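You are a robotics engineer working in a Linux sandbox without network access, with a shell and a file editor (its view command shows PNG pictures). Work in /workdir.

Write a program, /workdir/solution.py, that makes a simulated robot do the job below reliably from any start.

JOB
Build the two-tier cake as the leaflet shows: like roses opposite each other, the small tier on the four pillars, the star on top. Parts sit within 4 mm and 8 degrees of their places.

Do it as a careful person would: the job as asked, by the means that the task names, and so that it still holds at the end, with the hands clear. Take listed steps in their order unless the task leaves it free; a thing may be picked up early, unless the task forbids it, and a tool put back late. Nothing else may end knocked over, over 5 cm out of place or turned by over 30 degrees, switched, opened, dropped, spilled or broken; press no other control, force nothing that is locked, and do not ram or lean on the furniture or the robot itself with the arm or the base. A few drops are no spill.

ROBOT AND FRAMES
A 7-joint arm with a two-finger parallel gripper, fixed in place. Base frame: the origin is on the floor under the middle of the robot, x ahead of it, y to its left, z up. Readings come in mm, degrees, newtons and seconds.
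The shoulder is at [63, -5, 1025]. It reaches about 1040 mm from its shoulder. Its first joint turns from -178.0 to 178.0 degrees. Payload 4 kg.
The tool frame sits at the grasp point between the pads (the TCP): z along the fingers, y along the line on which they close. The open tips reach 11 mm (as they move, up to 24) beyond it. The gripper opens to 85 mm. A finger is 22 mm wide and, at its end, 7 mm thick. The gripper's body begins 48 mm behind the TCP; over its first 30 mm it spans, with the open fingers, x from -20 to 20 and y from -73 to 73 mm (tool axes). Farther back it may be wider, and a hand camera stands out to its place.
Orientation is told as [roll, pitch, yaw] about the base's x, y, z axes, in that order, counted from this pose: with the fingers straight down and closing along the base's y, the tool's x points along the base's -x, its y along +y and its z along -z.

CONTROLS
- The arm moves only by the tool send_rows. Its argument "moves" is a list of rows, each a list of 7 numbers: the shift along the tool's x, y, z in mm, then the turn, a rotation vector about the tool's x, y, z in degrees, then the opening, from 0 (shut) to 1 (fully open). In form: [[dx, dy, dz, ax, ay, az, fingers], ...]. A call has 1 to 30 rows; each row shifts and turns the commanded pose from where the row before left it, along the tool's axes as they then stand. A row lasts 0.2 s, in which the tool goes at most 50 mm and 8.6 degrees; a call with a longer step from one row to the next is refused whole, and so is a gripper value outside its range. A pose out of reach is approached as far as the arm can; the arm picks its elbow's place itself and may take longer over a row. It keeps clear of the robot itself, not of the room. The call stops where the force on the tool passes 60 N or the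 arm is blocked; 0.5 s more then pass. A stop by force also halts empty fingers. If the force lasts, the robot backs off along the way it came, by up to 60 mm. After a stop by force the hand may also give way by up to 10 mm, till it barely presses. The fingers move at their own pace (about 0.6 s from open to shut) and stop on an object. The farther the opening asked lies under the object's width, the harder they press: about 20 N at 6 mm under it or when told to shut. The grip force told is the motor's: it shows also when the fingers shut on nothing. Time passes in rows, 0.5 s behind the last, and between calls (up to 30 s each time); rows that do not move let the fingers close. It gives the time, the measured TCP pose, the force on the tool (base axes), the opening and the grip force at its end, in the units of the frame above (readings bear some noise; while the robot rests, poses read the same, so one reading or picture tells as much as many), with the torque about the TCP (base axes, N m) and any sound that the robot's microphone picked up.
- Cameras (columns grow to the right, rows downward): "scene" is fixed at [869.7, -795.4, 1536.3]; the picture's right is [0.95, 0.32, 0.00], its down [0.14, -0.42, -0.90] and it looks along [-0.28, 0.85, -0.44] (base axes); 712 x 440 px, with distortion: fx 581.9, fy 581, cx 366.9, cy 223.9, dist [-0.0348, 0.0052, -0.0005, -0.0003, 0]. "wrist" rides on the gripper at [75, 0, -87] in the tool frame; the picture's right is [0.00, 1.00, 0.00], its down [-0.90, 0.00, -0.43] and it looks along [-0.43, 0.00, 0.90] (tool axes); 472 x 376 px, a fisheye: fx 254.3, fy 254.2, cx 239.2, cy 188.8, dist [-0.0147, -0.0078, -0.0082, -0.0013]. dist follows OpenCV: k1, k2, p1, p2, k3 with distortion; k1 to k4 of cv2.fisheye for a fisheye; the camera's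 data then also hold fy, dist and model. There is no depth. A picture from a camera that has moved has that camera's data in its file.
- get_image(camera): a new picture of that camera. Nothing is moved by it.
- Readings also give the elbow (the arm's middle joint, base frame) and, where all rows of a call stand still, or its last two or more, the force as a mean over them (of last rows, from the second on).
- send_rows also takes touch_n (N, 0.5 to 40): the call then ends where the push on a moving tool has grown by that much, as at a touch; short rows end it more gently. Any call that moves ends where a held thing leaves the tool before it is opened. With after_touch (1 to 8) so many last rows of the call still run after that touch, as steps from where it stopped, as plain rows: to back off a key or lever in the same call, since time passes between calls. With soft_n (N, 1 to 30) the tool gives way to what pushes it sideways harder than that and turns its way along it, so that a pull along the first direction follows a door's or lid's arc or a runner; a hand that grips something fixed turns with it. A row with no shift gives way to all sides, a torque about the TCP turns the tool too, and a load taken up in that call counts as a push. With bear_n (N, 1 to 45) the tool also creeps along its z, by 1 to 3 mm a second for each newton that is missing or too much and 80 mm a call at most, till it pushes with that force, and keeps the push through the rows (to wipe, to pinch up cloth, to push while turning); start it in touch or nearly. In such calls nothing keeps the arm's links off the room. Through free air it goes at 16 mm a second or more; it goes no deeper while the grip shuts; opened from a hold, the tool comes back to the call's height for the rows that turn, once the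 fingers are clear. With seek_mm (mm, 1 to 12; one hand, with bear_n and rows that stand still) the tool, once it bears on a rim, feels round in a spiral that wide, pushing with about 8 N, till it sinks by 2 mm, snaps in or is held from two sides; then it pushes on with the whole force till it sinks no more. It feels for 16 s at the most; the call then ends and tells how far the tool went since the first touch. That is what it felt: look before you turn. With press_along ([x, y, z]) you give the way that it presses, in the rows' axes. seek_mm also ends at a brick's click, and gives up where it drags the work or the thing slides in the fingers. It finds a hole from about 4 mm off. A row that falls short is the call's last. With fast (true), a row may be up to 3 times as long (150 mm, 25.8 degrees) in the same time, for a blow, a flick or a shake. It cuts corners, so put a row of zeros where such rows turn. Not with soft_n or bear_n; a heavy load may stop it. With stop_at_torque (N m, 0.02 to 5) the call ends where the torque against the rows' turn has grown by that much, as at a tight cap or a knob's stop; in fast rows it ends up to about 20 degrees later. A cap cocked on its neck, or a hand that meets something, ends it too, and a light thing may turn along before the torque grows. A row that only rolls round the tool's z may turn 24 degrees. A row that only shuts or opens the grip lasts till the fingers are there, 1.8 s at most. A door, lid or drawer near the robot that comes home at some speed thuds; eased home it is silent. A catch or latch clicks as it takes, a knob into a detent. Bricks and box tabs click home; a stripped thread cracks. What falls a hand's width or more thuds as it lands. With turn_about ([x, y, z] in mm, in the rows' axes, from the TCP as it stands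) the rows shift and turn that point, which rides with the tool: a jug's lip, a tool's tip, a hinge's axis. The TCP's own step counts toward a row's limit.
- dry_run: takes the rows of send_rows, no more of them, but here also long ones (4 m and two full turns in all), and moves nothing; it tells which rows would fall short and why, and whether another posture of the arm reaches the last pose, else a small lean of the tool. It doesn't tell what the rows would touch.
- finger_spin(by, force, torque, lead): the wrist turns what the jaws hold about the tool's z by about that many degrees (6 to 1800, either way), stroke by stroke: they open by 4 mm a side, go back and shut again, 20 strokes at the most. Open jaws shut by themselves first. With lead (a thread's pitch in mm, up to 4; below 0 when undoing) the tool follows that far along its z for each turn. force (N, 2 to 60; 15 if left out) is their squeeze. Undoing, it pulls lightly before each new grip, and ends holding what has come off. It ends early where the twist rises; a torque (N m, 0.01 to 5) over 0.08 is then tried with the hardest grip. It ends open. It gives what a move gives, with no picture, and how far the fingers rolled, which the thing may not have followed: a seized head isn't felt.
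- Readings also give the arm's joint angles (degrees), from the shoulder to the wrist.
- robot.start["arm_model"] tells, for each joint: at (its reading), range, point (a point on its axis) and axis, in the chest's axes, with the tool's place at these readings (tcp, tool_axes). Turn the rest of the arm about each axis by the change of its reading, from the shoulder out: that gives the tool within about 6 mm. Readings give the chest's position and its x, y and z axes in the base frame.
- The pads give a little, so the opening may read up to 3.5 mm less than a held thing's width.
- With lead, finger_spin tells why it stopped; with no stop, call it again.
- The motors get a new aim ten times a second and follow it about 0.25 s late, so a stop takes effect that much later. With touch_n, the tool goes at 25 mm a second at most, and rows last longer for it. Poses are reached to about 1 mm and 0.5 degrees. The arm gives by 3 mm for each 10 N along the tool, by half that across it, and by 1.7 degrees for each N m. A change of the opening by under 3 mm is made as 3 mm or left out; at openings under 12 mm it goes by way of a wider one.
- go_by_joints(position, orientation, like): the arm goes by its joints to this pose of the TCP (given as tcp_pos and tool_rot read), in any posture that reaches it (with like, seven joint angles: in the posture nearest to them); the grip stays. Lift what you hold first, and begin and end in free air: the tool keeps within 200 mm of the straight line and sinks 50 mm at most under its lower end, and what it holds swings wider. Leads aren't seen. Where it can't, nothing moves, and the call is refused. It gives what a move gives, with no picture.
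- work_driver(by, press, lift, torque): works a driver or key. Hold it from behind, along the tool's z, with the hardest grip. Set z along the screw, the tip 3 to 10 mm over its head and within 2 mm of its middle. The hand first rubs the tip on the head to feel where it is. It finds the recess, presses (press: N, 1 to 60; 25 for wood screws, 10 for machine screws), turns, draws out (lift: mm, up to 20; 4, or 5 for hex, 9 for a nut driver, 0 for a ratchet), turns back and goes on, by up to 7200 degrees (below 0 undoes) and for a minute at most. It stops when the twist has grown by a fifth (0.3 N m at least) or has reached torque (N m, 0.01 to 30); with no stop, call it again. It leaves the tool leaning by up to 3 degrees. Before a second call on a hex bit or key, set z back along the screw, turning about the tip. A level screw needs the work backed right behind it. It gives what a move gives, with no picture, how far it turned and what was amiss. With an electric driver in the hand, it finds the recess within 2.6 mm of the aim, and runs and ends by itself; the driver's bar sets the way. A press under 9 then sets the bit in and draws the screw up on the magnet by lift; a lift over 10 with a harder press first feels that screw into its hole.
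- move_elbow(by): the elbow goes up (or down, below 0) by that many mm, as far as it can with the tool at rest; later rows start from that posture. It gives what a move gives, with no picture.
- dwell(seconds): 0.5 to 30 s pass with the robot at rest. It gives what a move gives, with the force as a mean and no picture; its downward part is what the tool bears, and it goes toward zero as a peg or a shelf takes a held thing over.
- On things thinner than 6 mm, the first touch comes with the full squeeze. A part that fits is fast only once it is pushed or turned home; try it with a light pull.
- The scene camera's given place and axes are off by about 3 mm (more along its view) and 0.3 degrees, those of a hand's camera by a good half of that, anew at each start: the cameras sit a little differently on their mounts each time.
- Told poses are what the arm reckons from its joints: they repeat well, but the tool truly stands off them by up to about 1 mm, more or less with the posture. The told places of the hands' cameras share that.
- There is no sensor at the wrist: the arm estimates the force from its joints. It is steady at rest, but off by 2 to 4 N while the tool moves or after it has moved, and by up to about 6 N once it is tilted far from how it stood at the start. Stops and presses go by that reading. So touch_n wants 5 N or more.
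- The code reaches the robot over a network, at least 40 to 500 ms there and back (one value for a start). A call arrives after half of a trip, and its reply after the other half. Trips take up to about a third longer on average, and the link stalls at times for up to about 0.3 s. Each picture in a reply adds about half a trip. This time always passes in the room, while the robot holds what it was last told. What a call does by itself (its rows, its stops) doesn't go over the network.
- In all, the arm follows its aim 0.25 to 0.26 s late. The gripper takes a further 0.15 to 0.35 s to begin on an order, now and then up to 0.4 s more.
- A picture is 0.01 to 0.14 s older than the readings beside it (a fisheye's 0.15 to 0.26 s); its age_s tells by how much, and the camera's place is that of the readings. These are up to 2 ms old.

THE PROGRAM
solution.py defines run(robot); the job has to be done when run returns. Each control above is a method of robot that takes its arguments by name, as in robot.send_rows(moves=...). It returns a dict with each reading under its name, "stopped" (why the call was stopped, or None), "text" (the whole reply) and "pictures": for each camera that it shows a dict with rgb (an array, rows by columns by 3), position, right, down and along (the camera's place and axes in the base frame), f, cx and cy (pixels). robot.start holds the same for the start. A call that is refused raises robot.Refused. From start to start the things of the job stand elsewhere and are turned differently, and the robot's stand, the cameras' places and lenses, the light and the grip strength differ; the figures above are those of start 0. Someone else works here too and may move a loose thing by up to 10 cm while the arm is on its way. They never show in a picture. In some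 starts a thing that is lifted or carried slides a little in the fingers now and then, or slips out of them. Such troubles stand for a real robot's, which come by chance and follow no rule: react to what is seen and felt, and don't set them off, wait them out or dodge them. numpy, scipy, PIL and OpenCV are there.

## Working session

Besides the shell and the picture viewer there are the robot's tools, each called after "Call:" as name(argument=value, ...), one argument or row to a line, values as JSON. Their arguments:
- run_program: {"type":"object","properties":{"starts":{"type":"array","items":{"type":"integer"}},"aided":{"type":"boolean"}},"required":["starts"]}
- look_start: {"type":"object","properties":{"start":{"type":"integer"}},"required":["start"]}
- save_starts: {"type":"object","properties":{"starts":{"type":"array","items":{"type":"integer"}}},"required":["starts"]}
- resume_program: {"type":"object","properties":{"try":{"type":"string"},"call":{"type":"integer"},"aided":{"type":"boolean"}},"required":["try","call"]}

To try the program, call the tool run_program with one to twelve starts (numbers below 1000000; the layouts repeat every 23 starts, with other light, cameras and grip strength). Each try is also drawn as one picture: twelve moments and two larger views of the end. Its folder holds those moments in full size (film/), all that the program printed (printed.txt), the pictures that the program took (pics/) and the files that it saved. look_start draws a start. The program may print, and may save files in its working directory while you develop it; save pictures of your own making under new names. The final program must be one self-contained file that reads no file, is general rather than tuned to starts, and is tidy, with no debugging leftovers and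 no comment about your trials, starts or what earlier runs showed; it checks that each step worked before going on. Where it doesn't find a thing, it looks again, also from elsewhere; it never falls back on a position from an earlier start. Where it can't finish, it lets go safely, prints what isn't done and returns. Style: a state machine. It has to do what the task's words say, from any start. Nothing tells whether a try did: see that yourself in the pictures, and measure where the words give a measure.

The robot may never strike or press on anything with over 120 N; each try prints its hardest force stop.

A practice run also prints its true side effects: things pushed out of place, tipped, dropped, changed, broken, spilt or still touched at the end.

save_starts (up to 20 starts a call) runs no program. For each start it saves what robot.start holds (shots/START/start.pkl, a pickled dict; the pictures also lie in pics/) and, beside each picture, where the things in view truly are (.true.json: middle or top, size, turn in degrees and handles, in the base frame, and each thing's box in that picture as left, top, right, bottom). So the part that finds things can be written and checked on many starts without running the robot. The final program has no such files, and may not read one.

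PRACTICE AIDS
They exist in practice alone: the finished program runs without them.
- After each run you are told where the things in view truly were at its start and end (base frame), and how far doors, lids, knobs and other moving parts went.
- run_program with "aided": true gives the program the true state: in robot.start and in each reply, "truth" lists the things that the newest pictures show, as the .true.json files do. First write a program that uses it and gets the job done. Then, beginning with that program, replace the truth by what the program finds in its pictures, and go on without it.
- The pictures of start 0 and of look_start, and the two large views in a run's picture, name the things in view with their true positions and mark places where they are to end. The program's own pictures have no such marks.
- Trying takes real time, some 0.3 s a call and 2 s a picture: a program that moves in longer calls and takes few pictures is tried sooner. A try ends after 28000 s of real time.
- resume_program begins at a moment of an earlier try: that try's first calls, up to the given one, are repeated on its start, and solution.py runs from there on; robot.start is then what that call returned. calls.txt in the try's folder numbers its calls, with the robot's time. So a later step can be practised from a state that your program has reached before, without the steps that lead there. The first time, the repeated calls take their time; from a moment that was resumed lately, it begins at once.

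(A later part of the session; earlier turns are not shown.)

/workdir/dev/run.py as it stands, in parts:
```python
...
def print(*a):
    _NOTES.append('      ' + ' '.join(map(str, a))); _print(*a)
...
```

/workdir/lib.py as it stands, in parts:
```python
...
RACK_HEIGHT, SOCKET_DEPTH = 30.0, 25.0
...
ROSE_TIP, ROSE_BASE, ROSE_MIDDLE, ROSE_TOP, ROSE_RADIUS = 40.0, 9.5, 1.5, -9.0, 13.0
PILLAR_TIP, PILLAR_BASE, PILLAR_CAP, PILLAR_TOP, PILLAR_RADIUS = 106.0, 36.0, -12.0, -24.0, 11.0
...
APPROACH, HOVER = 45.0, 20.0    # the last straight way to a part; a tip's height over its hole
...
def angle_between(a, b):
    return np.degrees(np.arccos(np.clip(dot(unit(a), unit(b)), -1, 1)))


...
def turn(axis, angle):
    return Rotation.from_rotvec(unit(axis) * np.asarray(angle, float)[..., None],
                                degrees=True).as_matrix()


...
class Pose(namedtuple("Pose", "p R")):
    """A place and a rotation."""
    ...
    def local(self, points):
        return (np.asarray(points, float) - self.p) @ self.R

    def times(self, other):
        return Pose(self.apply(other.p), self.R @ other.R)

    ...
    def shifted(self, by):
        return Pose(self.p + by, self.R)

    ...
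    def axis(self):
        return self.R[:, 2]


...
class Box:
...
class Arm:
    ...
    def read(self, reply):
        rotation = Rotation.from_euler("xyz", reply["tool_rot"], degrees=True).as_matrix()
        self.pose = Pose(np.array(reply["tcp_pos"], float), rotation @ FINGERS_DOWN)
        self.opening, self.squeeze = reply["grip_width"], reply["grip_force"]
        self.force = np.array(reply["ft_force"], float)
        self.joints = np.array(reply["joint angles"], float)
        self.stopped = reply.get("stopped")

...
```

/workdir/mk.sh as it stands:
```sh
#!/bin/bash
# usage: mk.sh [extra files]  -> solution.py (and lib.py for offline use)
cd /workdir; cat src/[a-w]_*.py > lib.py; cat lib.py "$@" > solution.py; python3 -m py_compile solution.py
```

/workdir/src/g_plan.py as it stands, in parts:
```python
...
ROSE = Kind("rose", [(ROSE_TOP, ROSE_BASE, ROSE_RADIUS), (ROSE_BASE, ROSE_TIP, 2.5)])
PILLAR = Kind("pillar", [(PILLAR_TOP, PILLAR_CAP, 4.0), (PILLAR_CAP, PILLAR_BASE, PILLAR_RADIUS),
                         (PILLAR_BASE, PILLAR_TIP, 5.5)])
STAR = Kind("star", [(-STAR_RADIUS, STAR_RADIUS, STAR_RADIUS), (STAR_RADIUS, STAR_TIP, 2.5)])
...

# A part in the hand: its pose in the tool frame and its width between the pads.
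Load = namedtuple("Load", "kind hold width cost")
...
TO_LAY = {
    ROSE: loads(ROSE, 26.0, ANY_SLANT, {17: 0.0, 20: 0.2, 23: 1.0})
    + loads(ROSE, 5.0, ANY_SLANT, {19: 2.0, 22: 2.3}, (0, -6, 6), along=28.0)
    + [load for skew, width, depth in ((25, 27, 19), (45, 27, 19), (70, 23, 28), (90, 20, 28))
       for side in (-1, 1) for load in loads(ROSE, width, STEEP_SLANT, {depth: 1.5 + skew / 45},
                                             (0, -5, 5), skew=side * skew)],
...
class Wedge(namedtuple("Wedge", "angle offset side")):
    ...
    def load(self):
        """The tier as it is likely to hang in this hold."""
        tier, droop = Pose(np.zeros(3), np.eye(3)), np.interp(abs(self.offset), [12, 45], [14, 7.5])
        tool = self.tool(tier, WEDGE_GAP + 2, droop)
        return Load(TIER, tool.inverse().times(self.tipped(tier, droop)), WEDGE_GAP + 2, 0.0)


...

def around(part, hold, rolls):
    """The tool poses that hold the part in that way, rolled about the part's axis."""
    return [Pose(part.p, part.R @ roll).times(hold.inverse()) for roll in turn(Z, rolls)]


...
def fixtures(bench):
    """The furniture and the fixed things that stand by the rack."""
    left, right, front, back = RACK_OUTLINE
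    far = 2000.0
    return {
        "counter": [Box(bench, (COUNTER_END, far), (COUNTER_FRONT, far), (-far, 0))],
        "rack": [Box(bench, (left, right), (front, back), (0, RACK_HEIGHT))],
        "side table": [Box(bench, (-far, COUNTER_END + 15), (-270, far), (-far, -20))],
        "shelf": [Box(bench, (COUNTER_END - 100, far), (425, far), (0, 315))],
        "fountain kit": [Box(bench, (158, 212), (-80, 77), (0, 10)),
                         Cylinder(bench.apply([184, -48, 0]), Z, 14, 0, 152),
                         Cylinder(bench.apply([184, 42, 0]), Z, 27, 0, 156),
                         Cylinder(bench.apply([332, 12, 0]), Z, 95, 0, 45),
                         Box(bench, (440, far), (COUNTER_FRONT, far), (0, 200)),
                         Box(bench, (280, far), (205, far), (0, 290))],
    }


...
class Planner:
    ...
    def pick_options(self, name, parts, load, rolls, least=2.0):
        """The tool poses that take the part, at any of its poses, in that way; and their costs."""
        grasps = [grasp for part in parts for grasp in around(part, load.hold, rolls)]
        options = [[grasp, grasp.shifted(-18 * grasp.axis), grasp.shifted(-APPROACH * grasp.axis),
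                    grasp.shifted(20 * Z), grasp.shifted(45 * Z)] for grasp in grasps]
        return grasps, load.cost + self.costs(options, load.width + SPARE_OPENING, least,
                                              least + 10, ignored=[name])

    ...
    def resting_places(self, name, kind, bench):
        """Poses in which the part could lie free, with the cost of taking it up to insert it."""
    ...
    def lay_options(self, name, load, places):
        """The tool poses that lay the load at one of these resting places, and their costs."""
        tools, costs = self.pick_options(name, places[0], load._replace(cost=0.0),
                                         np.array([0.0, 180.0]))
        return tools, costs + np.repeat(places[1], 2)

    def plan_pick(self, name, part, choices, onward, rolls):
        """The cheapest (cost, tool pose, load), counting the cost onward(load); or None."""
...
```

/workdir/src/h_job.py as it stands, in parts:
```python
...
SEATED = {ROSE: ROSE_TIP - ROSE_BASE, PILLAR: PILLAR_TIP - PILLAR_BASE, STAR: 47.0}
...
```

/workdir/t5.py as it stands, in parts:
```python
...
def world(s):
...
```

View /workdir/v/a.png

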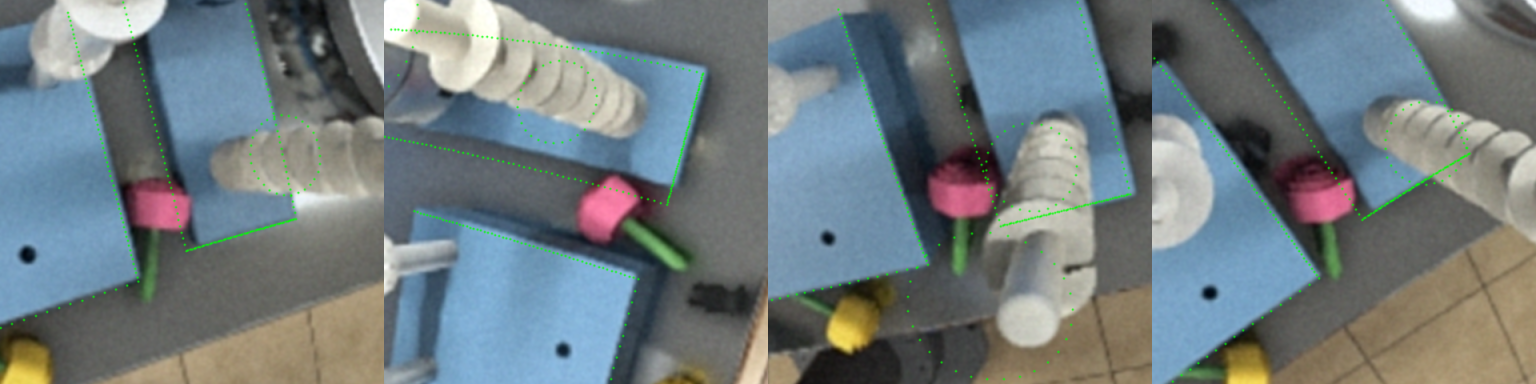

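```bash
cd /workdir && python3 - <<'EOF'
p='src/g_plan.py'; s=open(p).read()
s=s.replace("Box(bench, (158, 212), (-80, 77), (0, 10))","Box(bench, (161, 212), (-79, 77), (0, 10))")
s=s.replace('''        options = [[grasp, grasp.shifted(-18 * grasp.axis), grasp.shifted(-APPROACH * grasp.axis),
                    grasp.shifted(20 * Z), grasp.shifted(45 * Z)] for grasp in grasps]
''','''        options = [[grasp.shifted(share * way) for way in (-APPROACH * grasp.axis, lift(grasp, load))
                    for share in (0.4, 1.0)] + [grasp] for grasp in grasps]
''')
s=s.replace('''def around(part, hold, rolls):''','''def lift(grasp, load):
    """The way up with the load: out of its socket, or else back the way the fingers came."""
    standing = grasp.times(load.hold).axis[2] < -0.8
    if standing or grasp.axis[2] > -0.7:
        return (HOVER + max(SOCKET_DEPTH, standing * SEATED[load.kind])) * Z
    return -APPROACH * grasp.axis


def around(part, hold, rolls):''')
s=s.replace('''# A part in the hand:''','''SEATED = {ROSE: ROSE_TIP - ROSE_BASE, PILLAR: PILLAR_TIP - PILLAR_BASE, STAR: 47.0}   # tips' depths

# A part in the hand:''')
open(p,'w').write(s)
p='src/h_job.py'; s=open(p).read()
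import re
s=re.sub(r"SEATED = \{.*\}\n","",s)
open(p,'w').write(s)
EOF
./mk.sh dev/hooks.py dev/run.py
cat > t30.py <<'EOF'
# robustness of the grasps in tight spots
from t5 import *
rs=np.random.RandomState(1)
for s in map(int,sys.argv[1:]):
    P,B,cake,tier,R=world(s)
    for i,(c,r) in enumerate(R):
        n='r%d'%i
        if P.plan_pick(n,r,[l for l in TO_LAY[ROSE] if l.width==26],lambda l:0,np.arange(0,360,10.)) is not None and P.plan_pick(n,r,[l for l in TO_LAY[ROSE] if l.width==26],lambda l:0,np.arange(0,360,10.))[0]<3: continue
        out=[]; t0=time.time(); places=P.resting_places(n,ROSE,B)
        for k in range(5):
            q=Pose(r.p+rs.randn(3)*[2,2,0],turn(Z,rs.randn()*3)@r.R)
            pl=P.plan_pick(n,q,TO_LAY[ROSE],lambda l:P.lay_options(n,l,places)[1].min(),np.arange(0,360,10.))
            out.append('NONE' if pl is None else 'w%d/%d %.1f'%(pl[2].width,angle_between(pl[2].hold.axis,Z),pl[0]))
        print(s,c,B.local(r.p),out,'t%.0f'%(time.time()-t0),flush=True)
EOF
(python3 t30.py 12 0 1 2 3 7 8 10 > /tmp/a.txt &  python3 t30.py 11 13 14 15 16 17 18 19 20 21 22 4 5 6 9 > /tmp/b.txt; wait); cat /tmp/a.txt /tmp/b.txt
```

```text
12 p [-39.2 216.1  13. ] ['w5/89 5.0', 'w5/89 4.9', 'w5/105 5.1', 'w5/89 5.0', 'w5/89 4.7'] t32
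12 p [144.9 -55.5  13. ] ['w23/108 8.2', 'w23/108 7.4', 'w23/108 8.5', 'w23/108 8.2', 'w23/108 8.6'] t12
12 y [  76.8 -106.3   13. ] ['w27/89 4.1', 'w27/89 4.1', 'w27/89 4.1', 'w27/89 3.6', 'w27/89 4.1'] t25
0 p [-17.9 -99.9  13. ] ['w23/89 5.9', 'w23/72 5.7', 'w23/89 5.9', 'w23/89 5.9', 'w23/72 5.7'] t31
1 y [25.8 48.7 13. ] ['w5/89 5.0', 'w5/89 5.0', 'w5/89 5.1', 'w5/89 5.0', 'w5/89 5.0'] t39
2 y [100.5 -94.1  13. ] ['w23/89 5.5', 'w23/89 5.2', 'w23/89 5.4', 'w23/89 5.6', 'w23/89 5.2'] t22
3 p [ 45.5 -93.   15.8] ['w23/89 5.3', 'w23/89 5.4', 'w23/89 5.4', 'w23/89 5.4', 'w23/89 5.4'] t28
7 p [142.3 -85.8  13. ] ['w23/89 5.4', 'w23/89 5.5', 'w23/89 6.0', 'w23/89 6.2', 'w23/89 6.2'] t14
7 p [120.  35.  13.] ['w5/105 8.7', 'w5/105 6.9', 'w5/105 7.6', 'w5/89 7.3', 'w5/105 7.2'] t15
11 p [143.5 -77.1   8.5] ['w5/105 4.5', 'w5/89 3.8', 'w5/105 4.4', 'w5/105 4.4', 'w5/105 4.2'] t28
13 p [-86.8  40.6  13. ] ['w23/89 4.5', 'w23/89 4.4', 'w23/89 4.4', 'w23/89 4.7', 'w23/89 4.7'] t23
13 y [-66.8 -98.2  13. ] ['w20/89 5.0', 'w20/89 5.0', 'w23/89 5.1', 'w23/89 4.9', 'w23/89 5.4'] t30
14 y [  23.6 -105.8   15.8] ['w23/89 4.6', 'w23/89 4.6', 'w23/89 4.5', 'w23/89 4.5', 'w23/89 4.6'] t30
15 p [-44.6 -98.   13. ] ['w20/89 5.4', 'w20/89 5.5', 'w20/89 5.6', 'w20/89 5.4', 'w20/89 5.4'] t35
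16 y [-13.9  38.2  13. ] ['w23/89 4.5', 'w23/89 4.7', 'w23/89 5.0', 'w23/89 4.5', 'w23/89 5.0'] t23
17 p [-117.4   43.6   13. ] ['w23/89 5.8', 'w23/89 5.9', 'w23/89 5.9', 'w23/89 5.9', 'w23/89 5.9'] t33
20 y [-27.6 -95.9  13. ] ['w23/89 5.3', 'w23/89 5.3', 'w5/89 5.0', 'w23/89 6.1', 'w5/89 5.3'] t23
22 y [  82.2 -107.3   15.8] ['w26/45 3.8', 'w23/72 5.1', 'w26/45 4.9', 'w23/72 5.1', 'w23/72 5.1'] t33
5 y [-69.5 -92.9  13. ] ['w5/89 3.8', 'w5/89 3.8', 'w5/89 3.8', 'w5/89 3.8', 'w5/89 3.8'] t29
```

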